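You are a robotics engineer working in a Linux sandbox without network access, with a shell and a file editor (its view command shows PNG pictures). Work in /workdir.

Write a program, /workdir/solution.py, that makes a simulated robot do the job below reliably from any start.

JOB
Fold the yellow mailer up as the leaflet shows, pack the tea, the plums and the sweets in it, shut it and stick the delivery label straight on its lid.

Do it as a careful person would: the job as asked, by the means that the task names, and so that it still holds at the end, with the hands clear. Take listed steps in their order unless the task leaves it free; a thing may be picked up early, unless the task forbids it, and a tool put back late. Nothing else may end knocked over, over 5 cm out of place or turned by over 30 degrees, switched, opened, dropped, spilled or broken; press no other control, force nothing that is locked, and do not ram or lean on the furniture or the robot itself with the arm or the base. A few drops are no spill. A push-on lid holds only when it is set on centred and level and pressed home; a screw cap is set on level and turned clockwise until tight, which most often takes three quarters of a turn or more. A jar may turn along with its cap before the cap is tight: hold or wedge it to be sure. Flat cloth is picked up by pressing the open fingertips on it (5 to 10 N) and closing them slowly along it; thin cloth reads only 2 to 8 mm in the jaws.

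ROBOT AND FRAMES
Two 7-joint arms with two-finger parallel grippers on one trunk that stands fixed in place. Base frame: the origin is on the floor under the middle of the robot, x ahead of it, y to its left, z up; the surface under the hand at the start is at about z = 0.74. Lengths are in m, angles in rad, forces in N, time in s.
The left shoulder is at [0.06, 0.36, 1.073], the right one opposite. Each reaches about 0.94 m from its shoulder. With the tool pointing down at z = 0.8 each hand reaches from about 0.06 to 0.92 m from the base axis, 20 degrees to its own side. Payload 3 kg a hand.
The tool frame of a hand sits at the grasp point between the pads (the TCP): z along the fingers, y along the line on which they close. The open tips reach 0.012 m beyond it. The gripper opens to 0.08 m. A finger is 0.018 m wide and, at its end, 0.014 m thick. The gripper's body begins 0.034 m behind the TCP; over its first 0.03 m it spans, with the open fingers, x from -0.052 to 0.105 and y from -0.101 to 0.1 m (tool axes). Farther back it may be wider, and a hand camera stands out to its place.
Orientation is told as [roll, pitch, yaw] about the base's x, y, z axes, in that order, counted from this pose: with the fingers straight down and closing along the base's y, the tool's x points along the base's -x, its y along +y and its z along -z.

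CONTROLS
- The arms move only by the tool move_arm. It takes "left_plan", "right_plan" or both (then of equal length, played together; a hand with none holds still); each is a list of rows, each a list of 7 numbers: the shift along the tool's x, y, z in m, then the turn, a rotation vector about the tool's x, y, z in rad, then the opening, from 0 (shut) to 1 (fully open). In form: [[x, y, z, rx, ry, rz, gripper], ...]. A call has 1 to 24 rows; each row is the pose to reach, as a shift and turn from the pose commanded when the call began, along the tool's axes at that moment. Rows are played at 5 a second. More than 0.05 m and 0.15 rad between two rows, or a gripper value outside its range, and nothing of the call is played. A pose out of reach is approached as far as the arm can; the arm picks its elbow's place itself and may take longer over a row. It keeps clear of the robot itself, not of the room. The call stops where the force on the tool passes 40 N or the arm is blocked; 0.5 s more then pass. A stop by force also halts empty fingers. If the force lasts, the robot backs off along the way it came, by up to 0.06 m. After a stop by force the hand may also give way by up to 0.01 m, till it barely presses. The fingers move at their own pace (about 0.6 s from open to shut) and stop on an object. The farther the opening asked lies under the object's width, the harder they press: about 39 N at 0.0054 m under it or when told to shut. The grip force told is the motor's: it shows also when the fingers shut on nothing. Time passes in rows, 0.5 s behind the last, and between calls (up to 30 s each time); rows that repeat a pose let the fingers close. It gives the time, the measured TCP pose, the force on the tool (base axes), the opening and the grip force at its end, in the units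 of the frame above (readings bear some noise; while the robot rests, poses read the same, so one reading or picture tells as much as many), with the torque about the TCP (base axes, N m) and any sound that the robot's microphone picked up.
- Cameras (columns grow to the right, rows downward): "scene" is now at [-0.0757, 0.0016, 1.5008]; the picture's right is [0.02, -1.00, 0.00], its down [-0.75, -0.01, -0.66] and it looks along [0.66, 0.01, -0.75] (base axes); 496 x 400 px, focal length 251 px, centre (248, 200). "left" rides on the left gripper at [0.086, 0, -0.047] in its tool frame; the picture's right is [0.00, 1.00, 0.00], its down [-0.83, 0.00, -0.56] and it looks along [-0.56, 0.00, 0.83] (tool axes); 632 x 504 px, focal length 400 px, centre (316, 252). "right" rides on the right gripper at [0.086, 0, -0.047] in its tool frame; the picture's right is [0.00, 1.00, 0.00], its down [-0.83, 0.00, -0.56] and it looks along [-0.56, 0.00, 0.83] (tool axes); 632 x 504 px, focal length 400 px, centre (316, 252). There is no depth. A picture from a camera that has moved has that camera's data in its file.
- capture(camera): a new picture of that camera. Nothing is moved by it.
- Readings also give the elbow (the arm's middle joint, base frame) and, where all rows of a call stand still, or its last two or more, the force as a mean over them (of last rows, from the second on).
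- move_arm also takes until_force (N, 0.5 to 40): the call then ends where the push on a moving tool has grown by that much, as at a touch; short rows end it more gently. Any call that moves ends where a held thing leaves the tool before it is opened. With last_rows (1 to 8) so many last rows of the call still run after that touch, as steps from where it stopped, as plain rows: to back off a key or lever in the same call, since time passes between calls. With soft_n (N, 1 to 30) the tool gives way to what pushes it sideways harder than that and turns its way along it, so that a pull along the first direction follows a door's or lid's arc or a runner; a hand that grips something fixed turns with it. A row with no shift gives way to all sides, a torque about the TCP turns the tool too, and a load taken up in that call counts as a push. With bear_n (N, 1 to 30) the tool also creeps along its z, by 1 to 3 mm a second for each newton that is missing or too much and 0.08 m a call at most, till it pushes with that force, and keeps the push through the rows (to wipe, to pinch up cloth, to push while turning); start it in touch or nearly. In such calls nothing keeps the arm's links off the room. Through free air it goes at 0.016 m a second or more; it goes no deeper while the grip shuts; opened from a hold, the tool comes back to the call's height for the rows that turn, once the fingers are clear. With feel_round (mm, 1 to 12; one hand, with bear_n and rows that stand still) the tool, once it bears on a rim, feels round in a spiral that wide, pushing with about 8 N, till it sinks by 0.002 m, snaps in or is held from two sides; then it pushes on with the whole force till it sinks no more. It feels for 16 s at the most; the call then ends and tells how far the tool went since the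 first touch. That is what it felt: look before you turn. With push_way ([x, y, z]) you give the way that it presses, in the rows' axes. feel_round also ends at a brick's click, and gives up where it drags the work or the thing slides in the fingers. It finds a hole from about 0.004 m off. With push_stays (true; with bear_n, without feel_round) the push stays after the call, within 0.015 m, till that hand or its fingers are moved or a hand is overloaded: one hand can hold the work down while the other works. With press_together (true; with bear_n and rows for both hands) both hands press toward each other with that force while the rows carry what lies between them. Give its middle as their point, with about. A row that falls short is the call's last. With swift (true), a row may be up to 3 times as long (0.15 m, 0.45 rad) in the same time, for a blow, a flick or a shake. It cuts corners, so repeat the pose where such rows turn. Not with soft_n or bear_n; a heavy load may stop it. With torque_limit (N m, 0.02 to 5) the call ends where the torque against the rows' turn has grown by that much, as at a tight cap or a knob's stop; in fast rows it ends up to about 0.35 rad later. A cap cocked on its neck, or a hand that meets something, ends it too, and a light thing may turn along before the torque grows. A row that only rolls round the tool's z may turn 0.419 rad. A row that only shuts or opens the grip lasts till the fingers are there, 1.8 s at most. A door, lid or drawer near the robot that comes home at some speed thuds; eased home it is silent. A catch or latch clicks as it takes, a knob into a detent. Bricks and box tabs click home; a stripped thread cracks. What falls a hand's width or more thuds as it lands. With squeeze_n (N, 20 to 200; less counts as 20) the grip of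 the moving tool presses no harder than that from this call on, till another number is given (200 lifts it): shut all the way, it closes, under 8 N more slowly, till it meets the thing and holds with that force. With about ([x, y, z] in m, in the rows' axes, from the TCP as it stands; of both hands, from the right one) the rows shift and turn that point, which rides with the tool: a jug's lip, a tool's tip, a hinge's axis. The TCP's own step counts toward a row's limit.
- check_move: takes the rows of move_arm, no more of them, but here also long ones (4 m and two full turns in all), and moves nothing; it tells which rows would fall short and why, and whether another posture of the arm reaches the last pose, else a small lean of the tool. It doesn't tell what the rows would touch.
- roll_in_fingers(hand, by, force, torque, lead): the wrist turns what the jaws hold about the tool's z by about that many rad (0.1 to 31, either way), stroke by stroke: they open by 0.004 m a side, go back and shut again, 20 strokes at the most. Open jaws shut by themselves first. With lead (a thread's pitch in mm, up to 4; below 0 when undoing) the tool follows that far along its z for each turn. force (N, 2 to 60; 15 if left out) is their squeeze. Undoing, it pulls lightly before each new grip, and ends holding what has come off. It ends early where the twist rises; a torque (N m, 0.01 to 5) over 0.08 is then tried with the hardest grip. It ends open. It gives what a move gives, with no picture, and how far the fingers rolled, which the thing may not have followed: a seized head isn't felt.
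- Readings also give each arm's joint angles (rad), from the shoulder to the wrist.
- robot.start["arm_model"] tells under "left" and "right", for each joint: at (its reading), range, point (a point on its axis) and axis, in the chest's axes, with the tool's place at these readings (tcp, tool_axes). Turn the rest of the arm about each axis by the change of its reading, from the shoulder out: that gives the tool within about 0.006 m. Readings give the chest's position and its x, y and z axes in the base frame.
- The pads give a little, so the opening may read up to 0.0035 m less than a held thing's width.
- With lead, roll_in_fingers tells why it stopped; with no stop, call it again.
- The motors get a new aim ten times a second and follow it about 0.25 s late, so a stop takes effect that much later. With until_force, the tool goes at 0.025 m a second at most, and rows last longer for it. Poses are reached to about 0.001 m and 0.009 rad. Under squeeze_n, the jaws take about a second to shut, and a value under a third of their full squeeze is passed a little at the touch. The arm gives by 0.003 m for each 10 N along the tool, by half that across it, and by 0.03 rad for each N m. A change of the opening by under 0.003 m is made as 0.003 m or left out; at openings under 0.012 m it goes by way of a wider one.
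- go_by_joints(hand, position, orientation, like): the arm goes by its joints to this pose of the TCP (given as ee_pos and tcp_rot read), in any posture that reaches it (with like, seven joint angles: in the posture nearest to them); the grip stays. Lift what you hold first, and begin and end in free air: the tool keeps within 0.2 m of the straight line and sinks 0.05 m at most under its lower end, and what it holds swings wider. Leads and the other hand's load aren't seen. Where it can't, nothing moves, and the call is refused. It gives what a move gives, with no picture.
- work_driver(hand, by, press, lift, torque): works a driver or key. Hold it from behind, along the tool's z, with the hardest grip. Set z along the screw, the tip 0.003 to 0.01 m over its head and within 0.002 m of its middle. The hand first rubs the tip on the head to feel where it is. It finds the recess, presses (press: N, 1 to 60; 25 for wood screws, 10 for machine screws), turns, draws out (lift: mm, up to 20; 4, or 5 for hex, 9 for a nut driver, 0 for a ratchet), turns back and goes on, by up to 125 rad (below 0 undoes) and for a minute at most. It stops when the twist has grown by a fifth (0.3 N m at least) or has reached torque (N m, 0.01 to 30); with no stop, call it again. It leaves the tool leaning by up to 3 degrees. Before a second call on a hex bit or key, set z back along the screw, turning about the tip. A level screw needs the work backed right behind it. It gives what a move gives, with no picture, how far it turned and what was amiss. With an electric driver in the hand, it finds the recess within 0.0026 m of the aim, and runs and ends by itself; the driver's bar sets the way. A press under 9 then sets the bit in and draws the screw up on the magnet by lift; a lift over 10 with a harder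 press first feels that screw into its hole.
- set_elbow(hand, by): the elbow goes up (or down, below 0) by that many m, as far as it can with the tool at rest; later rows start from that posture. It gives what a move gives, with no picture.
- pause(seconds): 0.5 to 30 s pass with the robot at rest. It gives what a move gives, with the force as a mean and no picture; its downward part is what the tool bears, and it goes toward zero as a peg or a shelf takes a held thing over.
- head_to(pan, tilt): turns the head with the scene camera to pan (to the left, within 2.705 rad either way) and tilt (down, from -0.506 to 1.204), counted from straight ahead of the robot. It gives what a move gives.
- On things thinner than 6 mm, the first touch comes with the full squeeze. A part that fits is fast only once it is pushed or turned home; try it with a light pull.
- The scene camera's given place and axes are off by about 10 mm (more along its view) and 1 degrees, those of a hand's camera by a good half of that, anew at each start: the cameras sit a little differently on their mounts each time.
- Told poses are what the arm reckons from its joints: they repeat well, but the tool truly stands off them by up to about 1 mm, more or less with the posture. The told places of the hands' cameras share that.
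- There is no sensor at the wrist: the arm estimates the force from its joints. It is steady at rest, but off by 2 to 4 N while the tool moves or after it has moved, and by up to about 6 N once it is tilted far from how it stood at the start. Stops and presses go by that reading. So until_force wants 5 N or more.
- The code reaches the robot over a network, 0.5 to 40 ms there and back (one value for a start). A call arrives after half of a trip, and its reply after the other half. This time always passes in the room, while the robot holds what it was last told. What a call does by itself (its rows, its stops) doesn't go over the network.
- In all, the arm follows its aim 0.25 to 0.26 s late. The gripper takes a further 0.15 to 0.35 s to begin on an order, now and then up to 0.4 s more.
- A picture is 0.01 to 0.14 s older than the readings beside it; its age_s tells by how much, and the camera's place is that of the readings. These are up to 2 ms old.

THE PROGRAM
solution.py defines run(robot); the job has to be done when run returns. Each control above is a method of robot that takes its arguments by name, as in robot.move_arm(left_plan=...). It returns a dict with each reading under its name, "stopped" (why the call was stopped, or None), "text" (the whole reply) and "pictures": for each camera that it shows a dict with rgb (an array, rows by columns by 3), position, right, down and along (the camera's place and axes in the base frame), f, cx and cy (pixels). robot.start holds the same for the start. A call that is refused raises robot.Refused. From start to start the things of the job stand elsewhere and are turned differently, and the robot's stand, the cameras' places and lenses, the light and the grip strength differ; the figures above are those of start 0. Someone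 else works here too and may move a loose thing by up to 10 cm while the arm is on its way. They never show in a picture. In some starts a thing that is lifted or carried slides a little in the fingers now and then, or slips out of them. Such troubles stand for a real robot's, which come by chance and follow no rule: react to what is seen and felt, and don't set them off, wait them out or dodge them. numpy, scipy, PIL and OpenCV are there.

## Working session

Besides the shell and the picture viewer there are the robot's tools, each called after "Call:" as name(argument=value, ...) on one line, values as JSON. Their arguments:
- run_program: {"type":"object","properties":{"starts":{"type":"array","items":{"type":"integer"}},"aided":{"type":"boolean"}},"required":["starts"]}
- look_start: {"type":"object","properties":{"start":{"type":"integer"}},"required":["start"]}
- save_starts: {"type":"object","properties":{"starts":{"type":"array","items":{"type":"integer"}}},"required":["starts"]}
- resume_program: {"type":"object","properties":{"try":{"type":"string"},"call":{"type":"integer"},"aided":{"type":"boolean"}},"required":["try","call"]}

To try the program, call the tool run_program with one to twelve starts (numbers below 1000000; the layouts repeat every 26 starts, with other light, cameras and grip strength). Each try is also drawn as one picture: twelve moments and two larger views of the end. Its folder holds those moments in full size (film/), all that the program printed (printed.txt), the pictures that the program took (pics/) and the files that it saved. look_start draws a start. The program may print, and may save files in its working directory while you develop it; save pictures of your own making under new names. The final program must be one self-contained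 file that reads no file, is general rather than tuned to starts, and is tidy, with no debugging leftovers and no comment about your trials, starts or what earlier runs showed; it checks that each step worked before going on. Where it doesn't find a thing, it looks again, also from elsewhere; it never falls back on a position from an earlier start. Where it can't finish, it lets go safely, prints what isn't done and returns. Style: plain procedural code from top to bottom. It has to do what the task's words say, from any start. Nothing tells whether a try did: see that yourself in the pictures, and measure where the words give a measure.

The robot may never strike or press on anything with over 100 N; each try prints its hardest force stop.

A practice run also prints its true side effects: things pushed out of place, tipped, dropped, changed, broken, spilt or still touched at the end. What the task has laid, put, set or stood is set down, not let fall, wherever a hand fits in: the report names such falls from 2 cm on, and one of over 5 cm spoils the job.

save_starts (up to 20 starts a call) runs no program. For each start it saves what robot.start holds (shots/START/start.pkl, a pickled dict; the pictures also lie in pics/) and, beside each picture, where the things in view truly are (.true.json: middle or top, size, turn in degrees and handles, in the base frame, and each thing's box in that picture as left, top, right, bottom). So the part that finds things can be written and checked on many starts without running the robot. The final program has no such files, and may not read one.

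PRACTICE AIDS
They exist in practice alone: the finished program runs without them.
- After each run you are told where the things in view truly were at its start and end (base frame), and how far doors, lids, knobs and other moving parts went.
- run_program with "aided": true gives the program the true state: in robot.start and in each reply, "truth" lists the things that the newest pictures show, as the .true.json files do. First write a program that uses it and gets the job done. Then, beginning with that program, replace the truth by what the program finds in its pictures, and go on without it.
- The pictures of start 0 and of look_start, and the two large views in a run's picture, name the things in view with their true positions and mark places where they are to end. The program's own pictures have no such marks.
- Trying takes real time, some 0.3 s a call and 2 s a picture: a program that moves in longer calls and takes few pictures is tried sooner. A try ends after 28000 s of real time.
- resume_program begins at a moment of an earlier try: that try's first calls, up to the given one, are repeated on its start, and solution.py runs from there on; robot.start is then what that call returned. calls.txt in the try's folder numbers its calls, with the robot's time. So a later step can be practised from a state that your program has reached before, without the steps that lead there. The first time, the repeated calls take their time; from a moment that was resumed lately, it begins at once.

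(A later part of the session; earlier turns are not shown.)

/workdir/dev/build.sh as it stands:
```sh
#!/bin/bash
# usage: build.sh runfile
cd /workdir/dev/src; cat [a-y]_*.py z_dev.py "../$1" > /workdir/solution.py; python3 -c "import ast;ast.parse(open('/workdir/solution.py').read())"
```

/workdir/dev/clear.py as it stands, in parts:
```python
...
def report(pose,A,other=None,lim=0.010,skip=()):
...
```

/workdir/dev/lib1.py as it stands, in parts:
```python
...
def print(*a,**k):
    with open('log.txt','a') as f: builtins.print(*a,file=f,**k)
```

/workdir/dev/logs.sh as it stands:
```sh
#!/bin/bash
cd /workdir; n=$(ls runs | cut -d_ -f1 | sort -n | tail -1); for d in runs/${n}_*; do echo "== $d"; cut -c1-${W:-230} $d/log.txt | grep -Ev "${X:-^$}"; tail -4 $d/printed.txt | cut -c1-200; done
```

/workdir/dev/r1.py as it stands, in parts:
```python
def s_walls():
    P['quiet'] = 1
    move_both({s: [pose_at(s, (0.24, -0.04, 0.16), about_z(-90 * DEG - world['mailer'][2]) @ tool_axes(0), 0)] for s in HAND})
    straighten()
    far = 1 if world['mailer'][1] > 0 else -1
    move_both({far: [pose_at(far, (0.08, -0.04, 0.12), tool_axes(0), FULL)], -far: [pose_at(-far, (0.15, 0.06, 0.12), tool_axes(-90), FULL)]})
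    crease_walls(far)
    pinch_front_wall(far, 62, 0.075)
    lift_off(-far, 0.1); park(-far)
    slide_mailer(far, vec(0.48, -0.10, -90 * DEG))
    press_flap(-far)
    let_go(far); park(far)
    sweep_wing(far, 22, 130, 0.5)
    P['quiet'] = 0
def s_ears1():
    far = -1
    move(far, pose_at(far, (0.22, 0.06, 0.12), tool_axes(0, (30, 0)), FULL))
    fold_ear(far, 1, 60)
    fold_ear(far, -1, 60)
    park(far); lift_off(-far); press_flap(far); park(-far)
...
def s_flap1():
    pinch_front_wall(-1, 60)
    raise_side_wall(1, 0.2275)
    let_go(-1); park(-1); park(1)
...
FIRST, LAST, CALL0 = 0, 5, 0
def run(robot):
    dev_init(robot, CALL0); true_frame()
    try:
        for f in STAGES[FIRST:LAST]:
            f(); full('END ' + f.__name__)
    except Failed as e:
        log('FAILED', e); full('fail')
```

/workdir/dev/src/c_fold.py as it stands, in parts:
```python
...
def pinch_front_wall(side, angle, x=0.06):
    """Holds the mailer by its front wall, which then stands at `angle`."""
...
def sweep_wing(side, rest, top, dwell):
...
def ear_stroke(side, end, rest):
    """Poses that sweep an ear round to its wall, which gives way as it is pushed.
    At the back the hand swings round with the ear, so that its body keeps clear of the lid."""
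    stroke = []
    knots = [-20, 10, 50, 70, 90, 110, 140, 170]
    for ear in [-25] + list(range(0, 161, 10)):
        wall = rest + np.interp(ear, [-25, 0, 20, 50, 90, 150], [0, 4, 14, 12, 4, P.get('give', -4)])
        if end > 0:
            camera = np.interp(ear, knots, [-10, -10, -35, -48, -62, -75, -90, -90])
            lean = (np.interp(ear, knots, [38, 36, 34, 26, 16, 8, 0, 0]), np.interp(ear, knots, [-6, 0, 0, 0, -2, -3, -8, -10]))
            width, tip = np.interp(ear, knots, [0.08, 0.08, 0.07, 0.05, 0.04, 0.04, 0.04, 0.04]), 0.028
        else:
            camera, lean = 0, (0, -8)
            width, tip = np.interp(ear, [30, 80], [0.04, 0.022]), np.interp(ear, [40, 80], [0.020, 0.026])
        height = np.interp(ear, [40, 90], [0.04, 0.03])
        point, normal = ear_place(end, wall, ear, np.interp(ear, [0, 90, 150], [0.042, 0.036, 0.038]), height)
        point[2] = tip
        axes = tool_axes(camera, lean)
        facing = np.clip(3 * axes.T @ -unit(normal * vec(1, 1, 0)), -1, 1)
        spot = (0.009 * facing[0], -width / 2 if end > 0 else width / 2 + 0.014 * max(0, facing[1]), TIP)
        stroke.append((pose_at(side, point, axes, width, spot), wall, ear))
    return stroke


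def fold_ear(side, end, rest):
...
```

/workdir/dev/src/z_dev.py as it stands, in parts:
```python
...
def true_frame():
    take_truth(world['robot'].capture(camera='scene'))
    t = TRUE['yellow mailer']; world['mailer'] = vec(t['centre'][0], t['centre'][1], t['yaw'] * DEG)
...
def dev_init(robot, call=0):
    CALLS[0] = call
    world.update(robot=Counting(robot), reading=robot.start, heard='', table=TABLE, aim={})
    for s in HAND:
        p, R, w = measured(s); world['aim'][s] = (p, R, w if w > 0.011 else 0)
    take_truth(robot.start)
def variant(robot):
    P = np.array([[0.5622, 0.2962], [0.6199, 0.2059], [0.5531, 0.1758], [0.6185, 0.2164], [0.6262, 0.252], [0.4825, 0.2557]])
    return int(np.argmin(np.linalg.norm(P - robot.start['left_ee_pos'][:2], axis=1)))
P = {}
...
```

```bash
cd /workdir; cat dev/clear.py; cat /tmp/c1.py; cat /tmp/c2.py
```

```text
# offline clearance: exec the sources, sample hand + card surfaces
import numpy as np
from scipy.spatial import cKDTree
import cv2
G={}
for f in ['a_core','b_model','c_fold','z_dev']: exec(open(f'/workdir/dev/src/{f}.py').read(),G)
globals().update({k:v for k,v in G.items() if not k.startswith('__')})
world.update(mailer=vec(0,0,0),table=0.0)
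def boxpts(x,y,z,d=0.004):
    ax=[np.linspace(a,b,max(2,int(abs(b-a)/d)+2)) for a,b in (x,y,z)]
    g=np.stack(np.meshgrid(*ax,indexing='ij'),-1); m=np.zeros(g.shape[:3],bool); m[[0,-1]]=m[:,[0,-1]]=m[:,:,[0,-1]]=True
    return g[m]
def cyl(r,z0,z1,d=0.005):
    a=np.arange(0,2*np.pi,d/r); return np.array([(r*np.cos(t),r*np.sin(t),z) for t in a for z in np.arange(z0,z1,d)])
body=boxpts((-0.03,0.03),(-0.102,0.102),(-0.11,-0.034)); body[:,0]*=np.interp(body[:,2],[-0.075,-0.034],[1,0.75])
cube=boxpts((-0.014,0.014),(-0.014,0.014),(-0.014,0.014))@turned([0,-34*DEG,0]).T+[0.091,0,-0.054]
stalk=np.array([vec(0.085,0,-0.066)+t*vec(-0.058,0,-0.028) for t in np.linspace(0,1,15)])
FIX={'body':body,'block':boxpts((-0.052,-0.03),(-0.018,0.018),(-0.081,-0.045)),'cam':np.vstack([cube,stalk]),'wrist':cyl(0.047,-0.26,-0.11)}
def hand_pts(pose):
    p,R,w=pose; parts=dict(FIX)
    f=boxpts((-0.009,0.009),(0,0.014),(-0.034,0.012),0.003); f[:,1]+=np.interp(f[:,2],[-0.03,-0.006],[0.012,0])+w/2
    parts['f+']=f; parts['f-']=f*[1,-1,1]
    return {k:v@R.T+p for k,v in parts.items()}
_flat={}
for n,(par,c,o,poly) in PANELS.items():
    P=np.array(poly); lo,hi=P.min(0),P.max(0)
    g=np.stack(np.meshgrid(np.arange(lo[0],hi[0],0.003),np.arange(lo[1],hi[1],0.003)),-1).reshape(-1,2)
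    g=[q for q in g if cv2.pointPolygonTest((P*1000).astype(np.float32),tuple(map(float,q*1000)),False)>=0]
    e=[a+(b-a)*t for a,b in zip(P,np.roll(P,-1,0)) for t in np.linspace(0,1,int(np.linalg.norm(b-a)/0.002)+2)]
    q=np.array(g+e); _flat[n]=np.c_[q,np.full(len(q),0.0015)]
def card_pts(A): return {n:_flat[n]@R.T+t for n,(R,t) in panel_places(A).items()}
def report(pose,A,other=None,lim=0.010,skip=()):
    H=hand_pts(pose); C=card_pts(A); out=[]
    if other is not None: C.update({'O'+k:v for k,v in hand_pts(other).items()})
    T={n:cKDTree(v) for n,v in C.items()}
    for k,v in H.items():
        if v[:,2].min()<lim and k[0]!='f': out.append(f'{k}/table {v[:,2].min()*1000:.0f}')
        for n,t in T.items():
            d=t.query(v,distance_upper_bound=lim+0.002)[0].min()-0.0015
            if d<lim and (k[0],n) not in skip: out.append(f'{k}/{nm(n)} {d*1000:.0f}')
    return '; '.join(out)
exec(open('/workdir/dev/clear.py').read())
for end in (1,-1):
  for pose,wall,ear in ear_stroke(1,end,72):
    A={'back':wall if end>0 else 68,'front':wall if end<0 else 72,('back ear',1):max(ear,0) if end>0 else 85,('front ear',1):max(ear,0) if end<0 else 0}
    print(end,ear,round(wall),report(pose,A,None,0.008))
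import sys; sys.path.insert(0,'/workdir/dev'); exec(open('/workdir/dev/clear.py').read()); from ik import *
world['table']=0.74
def show(tag,side,pose):
    q,mg,e,P=ik(side,pose); print(f'{tag:14s}',np.round(q,2),'margin %.2f j%d'%(mg.min(),mg.argmin()+1),'err %.3f'%e,'elbow',P[3].round(2),'wrist',P[5].round(2))
for x,y in [(0.334,-0.03),(0.334,0.07),(0.384,0.07),(0.484,0.07)]:
    world['mailer']=vec(x,y,-90*DEG); print(x,y)
    show('hold back',-1,pose_at(-1,(0.05,0.072,0),tool_axes(-90,(0,35)),0.05))
    show('lift .07',1,pose_at(1,(0.07,-0.115,-0.013),tool_axes(0,(8,-22)),0.08,(0,0.04,TIP)))
    show('lift 0',1,pose_at(1,(0.0,-0.115,-0.013),tool_axes(0,(0,-22)),0.08,(0,0.04,TIP)))
    show('base',-1,pose_at(-1,(0.072,-0.034,0),tool_axes(-90,(10,-17)),0.05))
    show('flap',-1,pose_at(-1,(0.18,0,0),tool_axes(0,(18,0)),0.05))
    show('B',-1,ear_hold_pose(-1,0.06,0.05))
```

```bash
cd /workdir && python3 /tmp/c1.py
```

```text
1 -25 72 
1 0 76 f-/Rbe -1
1 10 81 f-/Rbe 1
1 20 86 f-/Rbe 1
1 30 85 f-/Rbe 0
1 40 85 f-/Rbe 0
1 50 84 f-/Rbe 0
1 60 82 f-/Rbe 1
1 70 80 f-/Rbe 1
1 80 78 f-/Rbe 1
1 90 76 f-/Rbe 0
1 100 75 cam/Rfe 8; f-/Rbe -0
1 110 73 cam/front 7; f-/Rbe -1
1 120 72 cam/front 6; cam/Rfe 8; f-/Rbe -1
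1 130 71 cam/front 6; f-/Rbe -1
1 140 69 cam/front 8; f-/Rbe -1
1 150 68 block/lid 8; f-/Rbe -0
1 160 68 block/lid 3; f-/Rbe -0
-1 -25 72 
-1 0 76 body/Rfe 8; f+/Rfe 3
-1 10 81 body/Rfe 6; f+/Rfe 3
-1 20 86 body/Rfe 6; f+/Rfe 2
-1 30 85 body/Rfe 5; f+/Rfe 2
-1 40 85 body/Rfe 4; f+/Rfe 2
-1 50 84 body/Rfe 4; f+/Rfe 2
-1 60 82 body/front 6; body/Rfe 4; f+/Rfe 1
-1 70 80 body/front 2; body/Rfe 5; f+/Rfe 1; f-/Rfe 6
-1 80 78 body/front 4; body/Rfe 6; f+/Rfe 1; f-/Rfe 2; f-/Rbe 6
-1 90 76 body/front 5; body/Rfe 6; f+/Rfe 0; f-/Rfe 1; f-/Rbe 6
-1 100 75 body/front 5; body/Rfe 6; f+/Rfe -1; f-/Rbe 1
-1 110 73 body/front 5; body/lid 5; body/Rfe 6; body/Rwin 5; f+/Rfe -1; f-/Rbe -0
-1 120 72 body/front 6; body/lid 8; body/Rfe 6; body/Rwin 8; f+/Rfe -1; f-/Rbe 2
-1 130 71 body/front 6; body/Rfe 7; f+/Rfe -1
-1 140 69 body/front 7; body/Rfe 8; f+/Rfe -1
-1 150 68 f+/Rfe -1
-1 160 68 f+/Rfe -1
```

```bash
cd /workdir && W=260 dev/logs.sh | head -80; ls runs | tail -5; nproc
```

```text
== runs/049_start7
t140 c71 END s_walls: M[0.48, -0.099, 0.742]y-90t0 back=20 front=66 
t146 c75 ear 30: M[0.48, -0.099, 0.742]y-90t0 Lbe=20 back=79 | lF[-2, 2, -1]w75 rF[-1, -2, 24]w80 
t148 c77 ear 90: M[0.48, -0.099, 0.742]y-90t0 Lbe=92 back=69 | lF[-2, -1, -1]w40 rF[-2, -2, 24]w80 
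t150 c79 ear over: M[0.48, -0.099, 0.742]y-90t0 Lbe=166 back=51 front=62 | lF[0, -2, 0]w39 rF[-1, -2, 24]w80 
t155 c81 ear rest: M[0.48, -0.099, 0.742]y-90t0 Lbe=84 | lF[-1, -1, -3]w50 rF[-1, -2, 24]w80 
t160 c84 ear 30: M[0.48, -0.099, 0.742]y-90t0 Lbe=84 front=88 | lF[-10, -1, 4]w0 rF[-1, -3, 24]w80 
t161 c86 ear 90: M[0.48, -0.099, 0.742]y-90t0 Lbe=84 front=73 back=51 | lF[-3, -2, -3]w0 rF[-2, -2, 24]w80 
t163 c88 ear over: M[0.48, -0.099, 0.742]y-90t0 front=55 Lbe=84 back=51 | lF[-2, 0, -1]w0 rF[-1, -2, 24]w80 
t167 c90 ear rest: M[0.48, -0.099, 0.742]y-90t0 Lbe=84 front=55 | lF[2, -2, -3]w0 rF[-1, -2, 24]w80 
t185 c102 END s_ears1: M[0.48, -0.099, 0.742]y-90t0 back=51 Lbe=84 Lfe=87 front=55 
t192 c106 ear 30: M[0.48, -0.099, 0.742]y-90t0 Rbe=21 Lbe=84 | lF[-2, -8, 25]w80 rF[1, 3, 0]w75 
t194 c108 ear 90: M[0.48, -0.099, 0.741]y-90t0 Rbe=86 Lbe=84 back=69 | lF[-1, -8, 25]w80 rF[0, -1, 1]w41 
t196 c110 ear over: M[0.48, -0.099, 0.741]y-90t0 Rbe=163 back=50 Lbe=84 Lfe=87 | lF[-2, -8, 26]w80 rF[0, -1, 0]w41 
t201 c112 ear rest: M[0.48, -0.099, 0.742]y-90t0 Lbe=84 Lfe=87 Rbe=83 | lF[-2, -8, 25]w80 rF[-2, 2, -1]w50 
t206 c115 ear 30: M[0.481, -0.098, 0.746]y-89t3 Linn=5 Ltop=3 Rfe=18 Lout=-11 Rout=3 Lfe=87 Lbe=84 Rbe=83 | lF[-2, -5, 25]w80 rF[16, 0, 25]w0 
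t208 c117 ear 90: M[0.482, -0.095, 0.741]y-90t0 Rfe=90 Lfe=87 Rbe=83 Lbe=84 | lF[-9, -4, 27]w80 rF[19, -7, 6]w0 
   STOP 118 stopped in row 4 (left hand): the force on the tool passed its limit at 51 N (the readings are from after the stop); the commanded pose is now the mea
FAILED stopped in row 4 (left hand): the force on the tool passed its limit at 51 N (the readings are from after the stop); the commanded pose is now the measured one
t209 c121 fail: M[0.486, -0.08, 0.741]y-91t0 Rbe=83 back=50 Lbe=84 Lfe=87 Rfe=84 front=87 
047_start25
047_start8
048_start25
048_start7
049_start7
2
```

```bash
cd /workdir && python3 - <<'E'
import re
s=open('dev/src/c_fold.py').read()
s=s.replace("width, tip = np.interp(ear, [30, 80], [0.04, 0.022]), np.interp(ear, [40, 80], [0.020, 0.026])","width, tip = np.interp(ear, [30, 80], [0.04, 0.022]), np.interp(ear, [30, 70], [0.022, 0.029])")
open('dev/src/c_fold.py','w').write(s)
E
cat > /tmp/c1.py <<'E'
exec(open('/workdir/dev/clear.py').read())
for end in (-1,1):
  for pose,wall,ear in ear_stroke(1,end,72):
    A={'back':wall if end>0 else 72,'front':wall if end<0 else 70,('back ear',1):max(ear,0) if end>0 else 0,('front ear',1):max(ear,0) if end<0 else 85}
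    print(end,ear,round(wall),report(pose,A,None,0.008))
E
python3 /tmp/c1.py
```

```text
-1 -25 72 
-1 0 76 f+/Rfe 3
-1 10 81 f+/Rfe 2
-1 20 86 body/Rfe 8; f+/Rfe 2
-1 30 85 body/Rfe 7; f+/Rfe 1
-1 40 85 body/Rfe 8; f+/Rfe 2
-1 50 84 body/Rwin 7; f+/Rfe 2
-1 60 82 body/Rwin 7; f+/Rfe 1
-1 70 80 body/front 7; body/Rwin 8; f+/Rfe 1; f-/Rfe 7
-1 80 78 body/front 7; f+/Rfe 0; f-/Rfe 3
-1 90 76 body/front 7; f+/Rfe 0; f-/Rfe 2
-1 100 75 body/front 8; body/lid 4; body/Rwin 4; f+/Rfe -1
-1 110 73 body/front 8; body/lid 0; body/Rwin -0; f+/Rfe -1
-1 120 72 body/lid 3; body/Rwin 3; f+/Rfe -0
-1 130 71 body/lid 6; body/Rwin 6; f+/Rfe -1
-1 140 69 f+/Rfe -1
-1 150 68 f+/Rfe -1
-1 160 68 f+/Rfe 0
1 -25 72 
1 0 76 f-/Rbe -1
1 10 81 f-/Rbe 1
1 20 86 f+/Rfe 6; f-/Rbe 1
1 30 85 f+/Rfe -1; f-/Rbe 0
1 40 85 f+/Rfe -1; f-/Rbe 0
1 50 84 f+/Rfe -1; f-/Rbe 0
1 60 82 f+/Rfe -1; f-/Rbe 1
1 70 80 f+/Rfe 6; f-/Rbe 1
1 80 78 f-/Rbe 1
1 90 76 f-/Rbe 0
1 100 75 f-/Rbe -0
1 110 73 f-/Rbe -1
1 120 72 cam/front 7; cam/Rfe 5; f-/Rbe -1
1 130 71 cam/front 8; f-/Rbe -1
1 140 69 f-/Rbe -1
1 150 68 block/lid 8; f-/Rbe -0
1 160 68 block/lid 3; f-/Rbe -0
```

```bash
cd /workdir && python3 - <<'E'
s=open('dev/src/c_fold.py').read()
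s=s.replace("width, tip = np.interp(ear, [30, 80], [0.04, 0.022]), np.interp(ear, [30, 70], [0.022, 0.029])","width, tip = np.interp(ear, [30, 80, 100], [0.04, 0.022, 0.012]), np.interp(ear, [30, 70], [0.022, 0.029])")
open('dev/src/c_fold.py','w').write(s)
s=open('dev/r1.py').read()
s=s.replace("pinch_front_wall(far, 62, 0.075)","pinch_front_wall(far, 74, 0.075)").replace("sweep_wing(far, 22, 130, 0.5)","sweep_wing(far, 22, 130, 12)")
s=s.replace("fold_ear(far, 1, 60)","fold_ear(far, 1, 72)").replace("fold_ear(far, -1, 60)","fold_ear(far, -1, 72)").replace("pinch_front_wall(-1, 60)","pinch_front_wall(-1, 72)")
s=s.replace("    dev_init(robot, CALL0); true_frame()","    dev_init(robot, CALL0); true_frame(); P['give'] = [-4, 2, 0, 0, 0, 0][variant(robot)]")
open('dev/r1.py','w').write(s)
E
cat > /tmp/c1.py <<'E'
exec(open('/workdir/dev/clear.py').read())
for end in (-1,):
  for pose,wall,ear in ear_stroke(1,end,72):
    A={'back':wall if end>0 else 70,'front':wall if end<0 else 72,('back ear',1):max(ear,0) if end>0 else 85,('front ear',1):max(ear,0) if end<0 else 0}
    print(end,ear,round(wall),report(pose,A,None,0.008))
E
python3 /tmp/c1.py | tail -9; dev/build.sh r1.py
```

```text
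-1 80 78 body/front 7; f+/Rfe 0; f-/Rfe 3; f-/Rbe 7
-1 90 76 body/front 7; f+/Rfe 0; f-/Rfe 0
-1 100 75 body/front 8; f+/Rfe -1; f-/Rfe 3
-1 110 73 body/front 8; body/lid 8; body/Rwin 8; f+/Rfe -1; f-/Rbe 6
-1 120 72 f+/Rfe -0
-1 130 71 f+/Rfe -1
-1 140 69 f+/Rfe -1
-1 150 68 f+/Rfe -1
-1 160 68 f+/Rfe 0
```

Call:
run_program(starts=[7,33], aided=true)

```text
start 7: the program ran to its end; ended at 314 s after 184 calls; force stops 1, the hardest at 61 N; side effects: order box left front ear is still touched; order box left back ear is still touched; order box right roll is still touched; picture: runs/050_start7/film.png
truly, at the start (base frame, m): yellow mailer middle [0.483, -0.07, 0.741], turned -92.0 degrees; tea middle [0.6, 0.191, 0.752], turned 150.0 degrees; yellow mailer inside top [0.487, -0.07, 0.743], turned -92.0 degrees; plums middle [0.604, 0.305, 0.751], turned 93.0 degrees; sweets middle [0.434, 0.243, 0.749], turned 127.0 degrees; delivery label middle [0.54, -0.504, 0.815], turned -68.0 degrees; yellow mailer right lid wing middle [0.654, -0.186, 0.741], turned to 0.0 degrees (shut 90.0, open 0.0); yellow mailer right back ear middle [0.565, -0.193, 0.741], turned to 0.0 degrees (shut 90.0, open 0.0); yellow mailer lid middle [0.657, -0.076, 0.741], turned to -0.0 degrees (shut 90.0, open 0.0); yellow mailer back wall middle [0.571, -0.073, 0.741], turned to -0.0 degrees (shut 90.0, open 0.0); yellow mailer right outer wall middle [0.478, -0.199, 0.741], turned to -0.0 degrees (shut 90.0, open 0.0); yellow mailer tuck flap middle [0.74, -0.08, 0.741], turned to -0.0 degrees (shut 90.0, open 0.0); yellow mailer right inner wall middle [0.475, -0.266, 0.741], turned to 0.0 degrees (shut 90.0, open 0.0); yellow mailer left inner wall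 middle [0.491, 0.126, 0.741], turned to 0.0 degrees (shut 90.0, open 0.0); yellow mailer left lid wing middle [0.662, 0.033, 0.741], turned to 0.0 degrees (shut 90.0, open 0.0); yellow mailer left wall top middle [0.489, 0.093, 0.741], turned to 0.0 degrees (shut 90.0, open 0.0)
truly, at the end (base frame, m): yellow mailer middle [0.484, -0.096, 0.743], turned -90.0 degrees; tea middle [0.6, 0.191, 0.752], turned 150.0 degrees; yellow mailer inside top [0.488, -0.096, 0.744], turned -90.0 degrees; sweets middle [0.434, 0.243, 0.749], turned 127.0 degrees; delivery label middle [0.54, -0.504, 0.815], turned -68.0 degrees; yellow mailer right inner wall middle [0.485, -0.221, 0.834], turned to 32.4 degrees (shut 90.0, open 0.0); yellow mailer right wall top middle [0.485, -0.225, 0.801], turned to 4.7 degrees (shut 90.0, open 0.0); yellow mailer left front ear middle [0.453, 0.002, 0.77], turned to 84.5 degrees (shut 90.0, open 0.0); yellow mailer left back ear middle [0.519, 0.003, 0.773], turned to 82.2 degrees (shut 90.0, open 0.0); yellow mailer right outer wall middle [0.485, -0.209, 0.771], turned to 61.0 degrees (shut 90.0, open 0.0); yellow mailer right front ear middle [0.454, -0.191, 0.772], turned to 88.6 degrees (shut 90.0, open 0.0); yellow mailer left outer wall middle [0.484, 0.033, 0.741], turned to 0.8 degrees (shut 90.0, open 0.0); yellow mailer right back ear middle [0.52, -0.193, 0.776], turned to 84.1 degrees (shut 90.0, open 0.0); yellow mailer right lid wing middle [0.555, -0.204, 0.861], turned to 0.1 degrees (shut 90.0, open 0.0); yellow mailer left wall top middle [0.484, 0.067, 0.741], turned to 0.0 degrees (shut 90.0, open 0.0); yellow mailer left lid wing middle [0.554, 0.015, 0.858], turned to 1.4 degrees (shut 90.0, open 0.0)
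truly, parts that move: yellow mailer right lid wing turns from 90 (shut) to 0 (open) degrees: 0 at the start, 0 to 0.1 on the way, 0.1 at the end; yellow mailer right back ear turns from 90 (shut) to 0 (open) degrees: 0 at the start, 0 to 160.7 on the way, 84.1 at the end; yellow mailer lid turns from 90 (shut) to 0 (open) degrees: -0 at the start, -1.5 to 8.6 on the way, -0.3 at the end; yellow mailer back wall turns from 90 (shut) to 0 (open) degrees: -0 at the start, -0 to 87.3 on the way, 85.4 at the end; yellow mailer right outer wall turns from 90 (shut) to 0 (open) degrees: -0 at the start, -0.2 to 84.5 on the way, 61 at the end; yellow mailer tuck flap turns from 90 (shut) to 0 (open) degrees: -0 at the start, -0 to -0 on the way, -0 at the end; yellow mailer right inner wall turns from 90 (shut) to 0 (open) degrees: 0 at the start, -0.1 to 59 on the way, 32.4 at the end; yellow mailer left inner wall turns from 90 (shut) to 0 (open) degrees: 0 at the start, 0 to 0.3 on the way, 0.3 at the end

start 33: the program ran to its end; ended at 317 s after 184 calls; force stops 1, the hardest at 40 N; side effects: order box left front ear is still touched; order box right inner is still touched; order box left back ear is still touched; picture: runs/050_start33/film.png
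truly, at the start (base frame, m): yellow mailer middle [0.483, -0.07, 0.741], turned -92.0 degrees; tea middle [0.6, 0.191, 0.752], turned 150.0 degrees; yellow mailer inside top [0.487, -0.07, 0.743], turned -92.0 degrees; plums middle [0.604, 0.305, 0.751], turned 93.0 degrees; sweets middle [0.434, 0.243, 0.749], turned 127.0 degrees; delivery label middle [0.54, -0.504, 0.815], turned -68.0 degrees; yellow mailer right back ear middle [0.565, -0.193, 0.741], turned to 0.0 degrees (shut 90.0, open 0.0); yellow mailer right lid wing middle [0.654, -0.186, 0.741], turned to 0.0 degrees (shut 90.0, open 0.0); yellow mailer left inner wall middle [0.491, 0.126, 0.741], turned to 0.0 degrees (shut 90.0, open 0.0); yellow mailer right inner wall middle [0.475, -0.266, 0.741], turned to 0.0 degrees (shut 90.0, open 0.0); yellow mailer left back ear middle [0.574, 0.047, 0.741], turned to 0.0 degrees (shut 90.0, open 0.0); label feeder middle [0.58, -0.488, 0.777], turned -68.0 degrees; yellow mailer left lid wing middle [0.662, 0.033, 0.741], turned to 0.0 degrees (shut 90.0, open 0.0); yellow mailer right outer wall middle [0.478, -0.199, 0.741], turned to -0.0 degrees (shut 90.0, open 0.0); yellow mailer left outer wall middle [0.488, 0.059, 0.741], turned to -0.0 degrees (shut 90.0, open 0.0); yellow mailer lid middle [0.657, -0.076, 0.741], turned to -0.0 degrees (shut 90.0, open 0.0)
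truly, at the end (base frame, m): yellow mailer middle [0.485, -0.088, 0.741], turned -90.0 degrees; tea middle [0.6, 0.191, 0.752], turned 150.0 degrees; yellow mailer inside top [0.489, -0.088, 0.743], turned -90.0 degrees; plums middle [0.604, 0.305, 0.751], turned 93.0 degrees; sweets middle [0.434, 0.243, 0.749], turned 127.0 degrees; delivery label middle [0.54, -0.504, 0.815], turned -68.0 degrees; yellow mailer right inner wall middle [0.484, -0.231, 0.821], turned to 40.0 degrees (shut 90.0, open 0.0); yellow mailer right wall top middle [0.484, -0.231, 0.788], turned to 8.0 degrees (shut 90.0, open 0.0); yellow mailer left front ear middle [0.454, 0.006, 0.77], turned to 93.5 degrees (shut 90.0, open 0.0); yellow mailer left back ear middle [0.526, 0.01, 0.776], turned to 81.4 degrees (shut 90.0, open 0.0); yellow mailer right outer wall middle [0.484, -0.208, 0.764], turned to 45.8 degrees (shut 90.0, open 0.0); yellow mailer right front ear middle [0.453, -0.183, 0.77], turned to 88.1 degrees (shut 90.0, open 0.0); yellow mailer left outer wall middle [0.486, 0.041, 0.742], turned to 0.0 degrees (shut 90.0, open 0.0); yellow mailer right back ear middle [0.525, -0.188, 0.776], turned to 79.8 degrees (shut 90.0, open 0.0); yellow mailer left wall top middle [0.486, 0.075, 0.742], turned to 0.2 degrees (shut 90.0, open 0.0); yellow mailer left lid wing middle [0.573, 0.021, 0.855], turned to 1.3 degrees (shut 90.0, open 0.0)
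truly, parts that move: yellow mailer right back ear turns from 90 (shut) to 0 (open) degrees: 0 at the start, 0 to 157.7 on the way, 79.8 at the end; yellow mailer right lid wing turns from 90 (shut) to 0 (open) degrees: 0 at the start, 0 to 0.1 on the way, 0.1 at the end; yellow mailer left inner wall turns from 90 (shut) to 0 (open) degrees: 0 at the start, 0 to 0.3 on the way, 0.3 at the end; yellow mailer right inner wall turns from 90 (shut) to 0 (open) degrees: 0 at the start, 0 to 58.5 on the way, 40 at the end; yellow mailer left back ear turns from 90 (shut) to 0 (open) degrees: 0 at the start, 0 to 156.7 on the way, 81.4 at the end; yellow mailer left lid wing turns from 90 (shut) to 0 (open) degrees: 0 at the start, 0 to 5.1 on the way, 1.3 at the end; yellow mailer right outer wall turns from 90 (shut) to 0 (open) degrees: -0 at the start, -0.3 to 83.4 on the way, 45.8 at the end; yellow mailer left outer wall turns from 90 (shut) to 0 (open) degrees: -0 at the start, -0 to 3.4 on the way, 0 at the end
```

```bash
cd /workdir && W=230 dev/logs.sh
```

```text
== runs/050_start33
t162 c71 END s_walls: M[0.478, -0.1, 0.742]y-90t0 back=19 front=75 
t168 c75 ear 30: M[0.478, -0.1, 0.742]y-90t0 Lbe=28 back=86 | lF[-3, 1, 0]w75 rF[-2, -4, 26]w80 
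t170 c77 ear 90: M[0.478, -0.1, 0.742]y-90t0 Lbe=89 back=79 | lF[-4, 2, 1]w40 rF[-3, -4, 26]w80 
t172 c79 ear over: M[0.478, -0.1, 0.741]y-90t0 Lbe=157 back=63 front=74 | lF[-2, 2, 1]w40 rF[-2, -4, 26]w80 
t176 c81 ear rest: M[0.478, -0.1, 0.742]y-90t0 Lbe=80 | lF[-1, 0, 1]w50 rF[-2, -4, 26]w80 
t182 c84 ear 30: M[0.479, -0.1, 0.741]y-90t0 Lfe=26 Lbe=80 front=82 | lF[-2, -1, 1]w40 rF[-2, -4, 26]w80 
t184 c86 ear 90: M[0.478, -0.1, 0.742]y-90t0 Lfe=92 Lbe=80 front=72 back=64 | lF[-3, 2, 0]w17 rF[-1, -4, 26]w80 
t186 c88 ear over: M[0.478, -0.1, 0.743]y-90t1 Lfe=157 front=63 Lbe=80 back=64 | lF[-2, 1, 0]w12 rF[-2, -4, 25]w80 
t190 c90 ear rest: M[0.478, -0.1, 0.742]y-90t0 Lfe=80 Lbe=80 | lF[-2, 2, 1]w25 rF[-1, -4, 25]w80 
t208 c102 END s_ears1: M[0.478, -0.1, 0.742]y-90t0 Lbe=80 Lfe=80 back=64 front=63 
t215 c106 ear 30: M[0.478, -0.1, 0.742]y-90t0 Rbe=28 Lbe=80 Lfe=80 | lF[-2, -5, 24]w80 rF[0, 0, 0]w75 
t218 c108 ear 90: M[0.478, -0.1, 0.742]y-90t0 Rbe=89 Lbe=80 Lfe=80 back=79 | lF[-2, -4, 24]w80 rF[1, 0, -1]w40 
t220 c110 ear over: M[0.478, -0.1, 0.742]y-90t0 Rbe=158 back=64 Lbe=80 Lfe=80 front=63 | lF[-2, -5, 25]w80 rF[1, -1, 1]w40 
t224 c112 ear rest: M[0.478, -0.1, 0.742]y-90t0 Lbe=80 Lfe=80 Rbe=80 | lF[-2, -5, 24]w80 rF[0, -2, -1]w50 
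t229 c115 ear 30: M[0.479, -0.1, 0.742]y-90t0 Rfe=26 Rbe=80 Lfe=80 Lbe=80 front=82 | lF[-2, -5, 24]w80 rF[2, 1, -1]w40 
t231 c117 ear 90: M[0.478, -0.1, 0.742]y-90t0 Rfe=93 Rbe=80 Lfe=80 Lbe=80 front=72 | lF[-2, -4, 24]w80 rF[3, 0, 1]w17 
t233 c119 ear over: M[0.478, -0.1, 0.743]y-90t1 Rfe=157 front=62 Rbe=80 Lbe=80 Lfe=80 back=64 | lF[-2, -4, 24]w80 rF[1, 2, 1]w12 
t237 c121 ear rest: M[0.478, -0.1, 0.742]y-90t0 Lbe=80 Lfe=80 Rfe=80 Rbe=80 | lF[-3, -4, 24]w80 rF[-1, 1, 0]w25 
t246 c129 END s_ears2: M[0.478, -0.1, 0.742]y-90t0 Rbe=80 Lbe=80 Lfe=80 Rfe=80 back=64 front=62 
t253 c134 tipped: M[0.478, -0.099, 0.752]y-90t5 Lfe=80 front=68 Lout=3 Lbe=80 back=63 Rfe=80 | lF[-1, 1, 0]w3 rF[-2, 0, 1]w25 
t259 c138 under: M[0.477, -0.098, 0.742]y-90t0 Rinn=3 Lfe=80 Rtop=4 front=72 Rout=7 Rfe=80 Rbe=80 Lbe=80 | lF[-4, 1, 3]w3 rF[0, 1, 0]w80 
t263 c140 flap 44: M[0.478, -0.099, 0.742]y-90t0 Lfe=80 Rinn=10 front=72 Rtop=11 Rfe=80 Rout=33 Rbe=80 Lbe=80 | lF[-2, 1, 3]w3 rF[1, -2, 0]w73 
t266 c142 flap up: M[0.478, -0.098, 0.742]y-90t0 Lfe=80 front=72 Rfe=87 Rout=83 Rbe=86 Lbe=80 | lF[-4, 2, 2]w3 rF[1, 0, 5]w3 
t269 c145 bent: M[0.478, -0.099, 0.742]y-90t0 Rinn=58 Lfe=80 Rtop=16 Rfe=80 front=72 Rout=35 Rbe=80 Lbe=80 | lF[-2, 1, 5]w3 rF[0, 1, 3]w3 
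t277 c150 flap rest: M[0.478, -0.099, 0.742]y-90t0 Lfe=80 front=72 Rinn=31 Rtop=5 Rfe=80 Lbe=80 Rout=42 Rbe=80 | lF[-2, 1, 2]w3 rF[0, 0, 1]w30 
t291 c159 END s_flap1: M[0.478, -0.1, 0.741]y-90t0 Rbe=80 Rinn=31 Lbe=80 Rout=42 Lfe=80 Rfe=80 back=63 front=72 Rtop=5 
t298 c162 B hover: M[0.478, -0.1, 0.741]y-90t0 Lfe=80 Lbe=80 front=72 back=64 Rinn=31 | lF[-1, -2, -1]w80 rF[0, -1, 0]w30 
ear top 0.0647
t302 c164 B touch: M[0.478, -0.1, 0.741]y-90t0 Lfe=80 Lbe=80 front=72 back=63 Rinn=31 | lF[-1, -2, 1]w80 rF[0, -1, 1]w30 
t303 c166 B 70: M[0.478, -0.1, 0.741]y-90t0 Lfe=79 Lbe=79 front=78 back=67 Rinn=31 | lF[-2, -2, 13]w70 rF[0, -1, 0]w30 
t304 c168 B 60: M[0.478, -0.1, 0.741]y-90t0 Lfe=78 Lbe=79 front=82 back=72 Rinn=31 | lF[-2, -3, 12]w59 rF[0, -1, 1]w30 
t306 c170 B 50: M[0.478, -0.1, 0.741]y-90t0 Lfe=78 Lbe=78 front=86 back=77 Rinn=31 | lF[-2, -4, 9]w50 rF[0, -1, 0]w30 
t307 c172 B 40: M[0.478, -0.1, 0.741]y-90t0 Lfe=77 Lbe=78 front=91 back=82 Rinn=31 | lF[-2, -4, 10]w40 rF[0, -1, 1]w30 
t308 c174 B 32: M[0.48, -0.1, 0.741]y-90t0 Lfe=78 Lbe=78 front=92 back=87 Rinn=31 | lF[-3, -5, 11]w32 rF[0, -1, 0]w30 
t309 c176 B 26: M[0.482, -0.1, 0.741]y-90t0 Lfe=79 Lbe=78 front=92 back=79 Rinn=31 | lF[-3, -5, 11]w26 rF[0, -1, 1]w30 
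t311 c178 B hold: M[0.482, -0.1, 0.741]y-90t0 Lfe=79 Lbe=78 front=92 back=79 Rinn=31 | lF[-4, -7, 22]w26 rF[0, -1, 0]w30 
t314 c180 corner: M[0.482, -0.1, 0.741]y-90t0 Rinn=47 Rtop=10 Lfe=79 Lbe=78 Rout=26 Rfe=88 Rbe=80 | lF[-4, -7, 22]w26 rF[3, -2, 2]w60 
   STOP 181 stopped in row 8 (right hand): the force on the tool passed its limit at 40 N (the readings are from after the stop); the commanded pose is now the me
FAILED stopped in row 8 (right hand): the force on the tool passed its limit at 40 N (the readings are from after the stop); the commanded pose is now the measured one
t317 c184 fail: M[0.485, -0.088, 0.741]y-90t0 Rbe=80 Rinn=40 Lbe=81 Rout=46 Lfe=94 Rfe=88 back=79 front=92 Rtop=8 
== runs/050_start7
t162 c71 END s_walls: M[0.479, -0.1, 0.742]y-90t0 back=19 front=75 
t168 c75 ear 30: M[0.479, -0.1, 0.742]y-90t0 Lbe=27 back=86 | lF[-1, 1, -2]w75 rF[0, -3, 25]w80 
t170 c77 ear 90: M[0.479, -0.1, 0.742]y-89t0 Lbe=88 back=78 | lF[-3, 1, 0]w41 rF[0, -3, 25]w80 
t172 c79 ear over: M[0.479, -0.1, 0.742]y-90t0 Lbe=159 back=62 front=74 | lF[0, -2, -1]w41 rF[0, -4, 26]w80 
t176 c81 ear rest: M[0.479, -0.1, 0.742]y-90t0 Lbe=81 | lF[0, 0, -1]w50 rF[0, -3, 25]w80 
t182 c84 ear 30: M[0.48, -0.1, 0.742]y-90t0 Lfe=27 Lbe=81 front=82 | lF[-3, -1, 0]w41 rF[0, -3, 26]w80 
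t183 c86 ear 90: M[0.48, -0.1, 0.742]y-90t0 Lfe=91 Lbe=81 front=71 back=62 | lF[-3, 0, 0]w17 rF[0, -1, 25]w80 
t185 c88 ear over: M[0.48, -0.1, 0.743]y-90t1 Lfe=160 front=62 Lbe=81 back=62 | lF[-2, 3, -2]w11 rF[0, -1, 24]w80 
t189 c90 ear rest: M[0.48, -0.1, 0.742]y-90t0 Lfe=82 Lbe=81 | lF[0, 0, -2]w26 rF[0, -1, 25]w80 
t206 c102 END s_ears1: M[0.48, -0.1, 0.742]y-90t0 back=62 Lbe=81 Lfe=82 front=62 
t213 c106 ear 30: M[0.479, -0.1, 0.742]y-90t0 Rbe=28 Lbe=81 | lF[-4, -7, 25]w80 rF[1, 3, -1]w75 
t216 c108 ear 90: M[0.479, -0.1, 0.742]y-90t0 Rbe=88 Lbe=81 Lfe=82 back=79 | lF[-3, -7, 25]w80 rF[2, 2, -1]w40 
t218 c110 ear over: M[0.479, -0.1, 0.742]y-90t0 Rbe=161 back=62 Lbe=81 Lfe=82 | lF[-4, -7, 26]w80 rF[2, -1, -1]w40 
t222 c112 ear rest: M[0.479, -0.1, 0.742]y-90t0 Lbe=81 Lfe=82 Rbe=82 | lF[-3, -6, 24]w80 rF[-2, 2, -2]w50 
t227 c115 ear 30: M[0.48, -0.1, 0.742]y-90t0 Rfe=28 Rbe=82 Lfe=82 Lbe=81 | lF[-3, -4, 24]w80 rF[0, -2, -2]w40 
t229 c117 ear 90: M[0.479, -0.1, 0.742]y-90t0 Rfe=95 Rbe=82 Lfe=82 Lbe=81 | lF[-3, -5, 25]w80 rF[2, 0, -1]w17 
t231 c119 ear over: M[0.479, -0.1, 0.743]y-90t1 Rfe=163 front=64 Rbe=82 Lbe=81 Lfe=82 | lF[-3, -4, 24]w80 rF[1, 2, -2]w12 
t235 c121 ear rest: M[0.479, -0.1, 0.742]y-90t0 Lbe=81 Lfe=82 Rfe=83 Rbe=82 | lF[-3, -5, 24]w80 rF[-1, 0, -3]w25 
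t244 c129 END s_ears2: M[0.479, -0.1, 0.742]y-90t0 Rbe=82 back=62 Lbe=81 Lfe=82 Rfe=83 front=64 
t251 c134 tipped: M[0.478, -0.099, 0.751]y-90t5 Lfe=82 front=69 Lout=3 Lbe=81 back=63 Rfe=83 | lF[1, 0, -1]w3 rF[-1, 1, -1]w25 
t258 c138 under: M[0.478, -0.1, 0.742]y-90t0 Rinn=4 Lfe=82 Rtop=4 front=72 Rout=7 Rfe=83 Rbe=81 Lbe=81 | lF[-1, -2, 3]w3 rF[1, 1, 0]w80 
t261 c140 flap 44: M[0.478, -0.1, 0.742]y-90t0 Lfe=82 Rinn=9 front=72 Rtop=10 Rfe=83 Rout=34 Rbe=81 Lbe=81 | lF[-2, -1, 3]w3 rF[1, 1, -3]w73 
t264 c142 flap up: M[0.479, -0.099, 0.742]y-90t0 Lfe=82 front=72 Rfe=87 Rout=84 Rbe=87 Lbe=81 | lF[-4, -1, 2]w3 rF[0, 0, 1]w3 
t268 c145 bent: M[0.479, -0.099, 0.742]y-90t0 Rinn=58 Lfe=82 Rtop=16 Rfe=83 front=72 Rout=37 Rbe=82 Lbe=81 | lF[-2, -1, 1]w3 rF[3, -2, 4]w3 
t276 c150 flap rest: M[0.478, -0.1, 0.742]y-90t0 Lfe=82 front=72 Rinn=31 Rtop=4 Rfe=83 Lbe=81 Rout=42 Rbe=82 | lF[-1, -1, -1]w3 rF[-1, 3, -4]w30 
t289 c159 END s_flap1: M[0.479, -0.1, 0.741]y-90t0 Rbe=82 back=63 Rout=42 Rinn=31 Lbe=81 Lfe=82 Rfe=83 front=72 Rtop=4 
t296 c162 B hover: M[0.479, -0.1, 0.741]y-90t0 Lfe=82 Lbe=81 front=72 back=63 Rinn=31 | lF[-2, 0, -2]w80 rF[-1, 2, -3]w30 
ear top 0.0651
t300 c164 B touch: M[0.479, -0.1, 0.741]y-90t0 Lfe=82 Lbe=81 front=72 back=62 Rinn=31 | lF[-1, 0, 0]w80 rF[-1, 2, -3]w30 
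t300 c166 B 70: M[0.479, -0.1, 0.741]y-90t0 Lfe=82 Lbe=81 front=76 back=68 Rinn=31 | lF[-2, 0, 10]w69 rF[-1, 2, -3]w30 
t302 c168 B 60: M[0.479, -0.1, 0.741]y-90t0 Lfe=81 Lbe=80 front=81 back=72 Rinn=31 | lF[-2, 0, 10]w59 rF[-1, 2, -3]w30 
t303 c170 B 50: M[0.479, -0.1, 0.741]y-90t0 Lfe=81 Lbe=80 front=85 back=78 Rinn=31 | lF[-2, -1, 9]w50 rF[-1, 2, -3]w30 
t304 c172 B 40: M[0.479, -0.1, 0.741]y-90t0 Lbe=81 Lfe=82 front=90 back=82 Rinn=31 | lF[-2, -2, 9]w39 rF[-1, 2, -3]w30 
t305 c174 B 32: M[0.48, -0.1, 0.741]y-90t0 Lfe=82 Lbe=80 front=92 back=87 | lF[-1, 1, 10]w32 rF[-1, 2, -3]w30 
t306 c176 B 26: M[0.482, -0.1, 0.741]y-90t0 Lfe=82 Lbe=80 front=92 back=84 Rinn=31 | lF[-1, 2, 9]w26 rF[-1, 2, -3]w30 
t308 c178 B hold: M[0.482, -0.1, 0.741]y-90t0 Lfe=82 Lbe=80 front=92 back=85 Rinn=31 | lF[-4, -1, 21]w26 rF[-1, 2, -3]w30 
t311 c180 corner: M[0.482, -0.1, 0.741]y-90t0 Rinn=48 Rtop=9 Lfe=82 Lbe=80 Rout=29 Rfe=88 Rbe=82 | lF[-3, -1, 22]w26 rF[1, 2, 3]w60 
   STOP 181 stopped in row 10 (right hand): the force on the tool passed its limit at 61 N (the readings are from after the stop); the commanded pose is now the m
FAILED stopped in row 10 (right hand): the force on the tool passed its limit at 61 N (the readings are from after the stop); the commanded pose is now the measured one
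t314 c184 fail: M[0.484, -0.096, 0.743]y-90t1 Rbe=84 back=85 Rout=61 Rinn=32 Lbe=82 Lfe=84 Rfe=89 front=92 Rtop=5 
```

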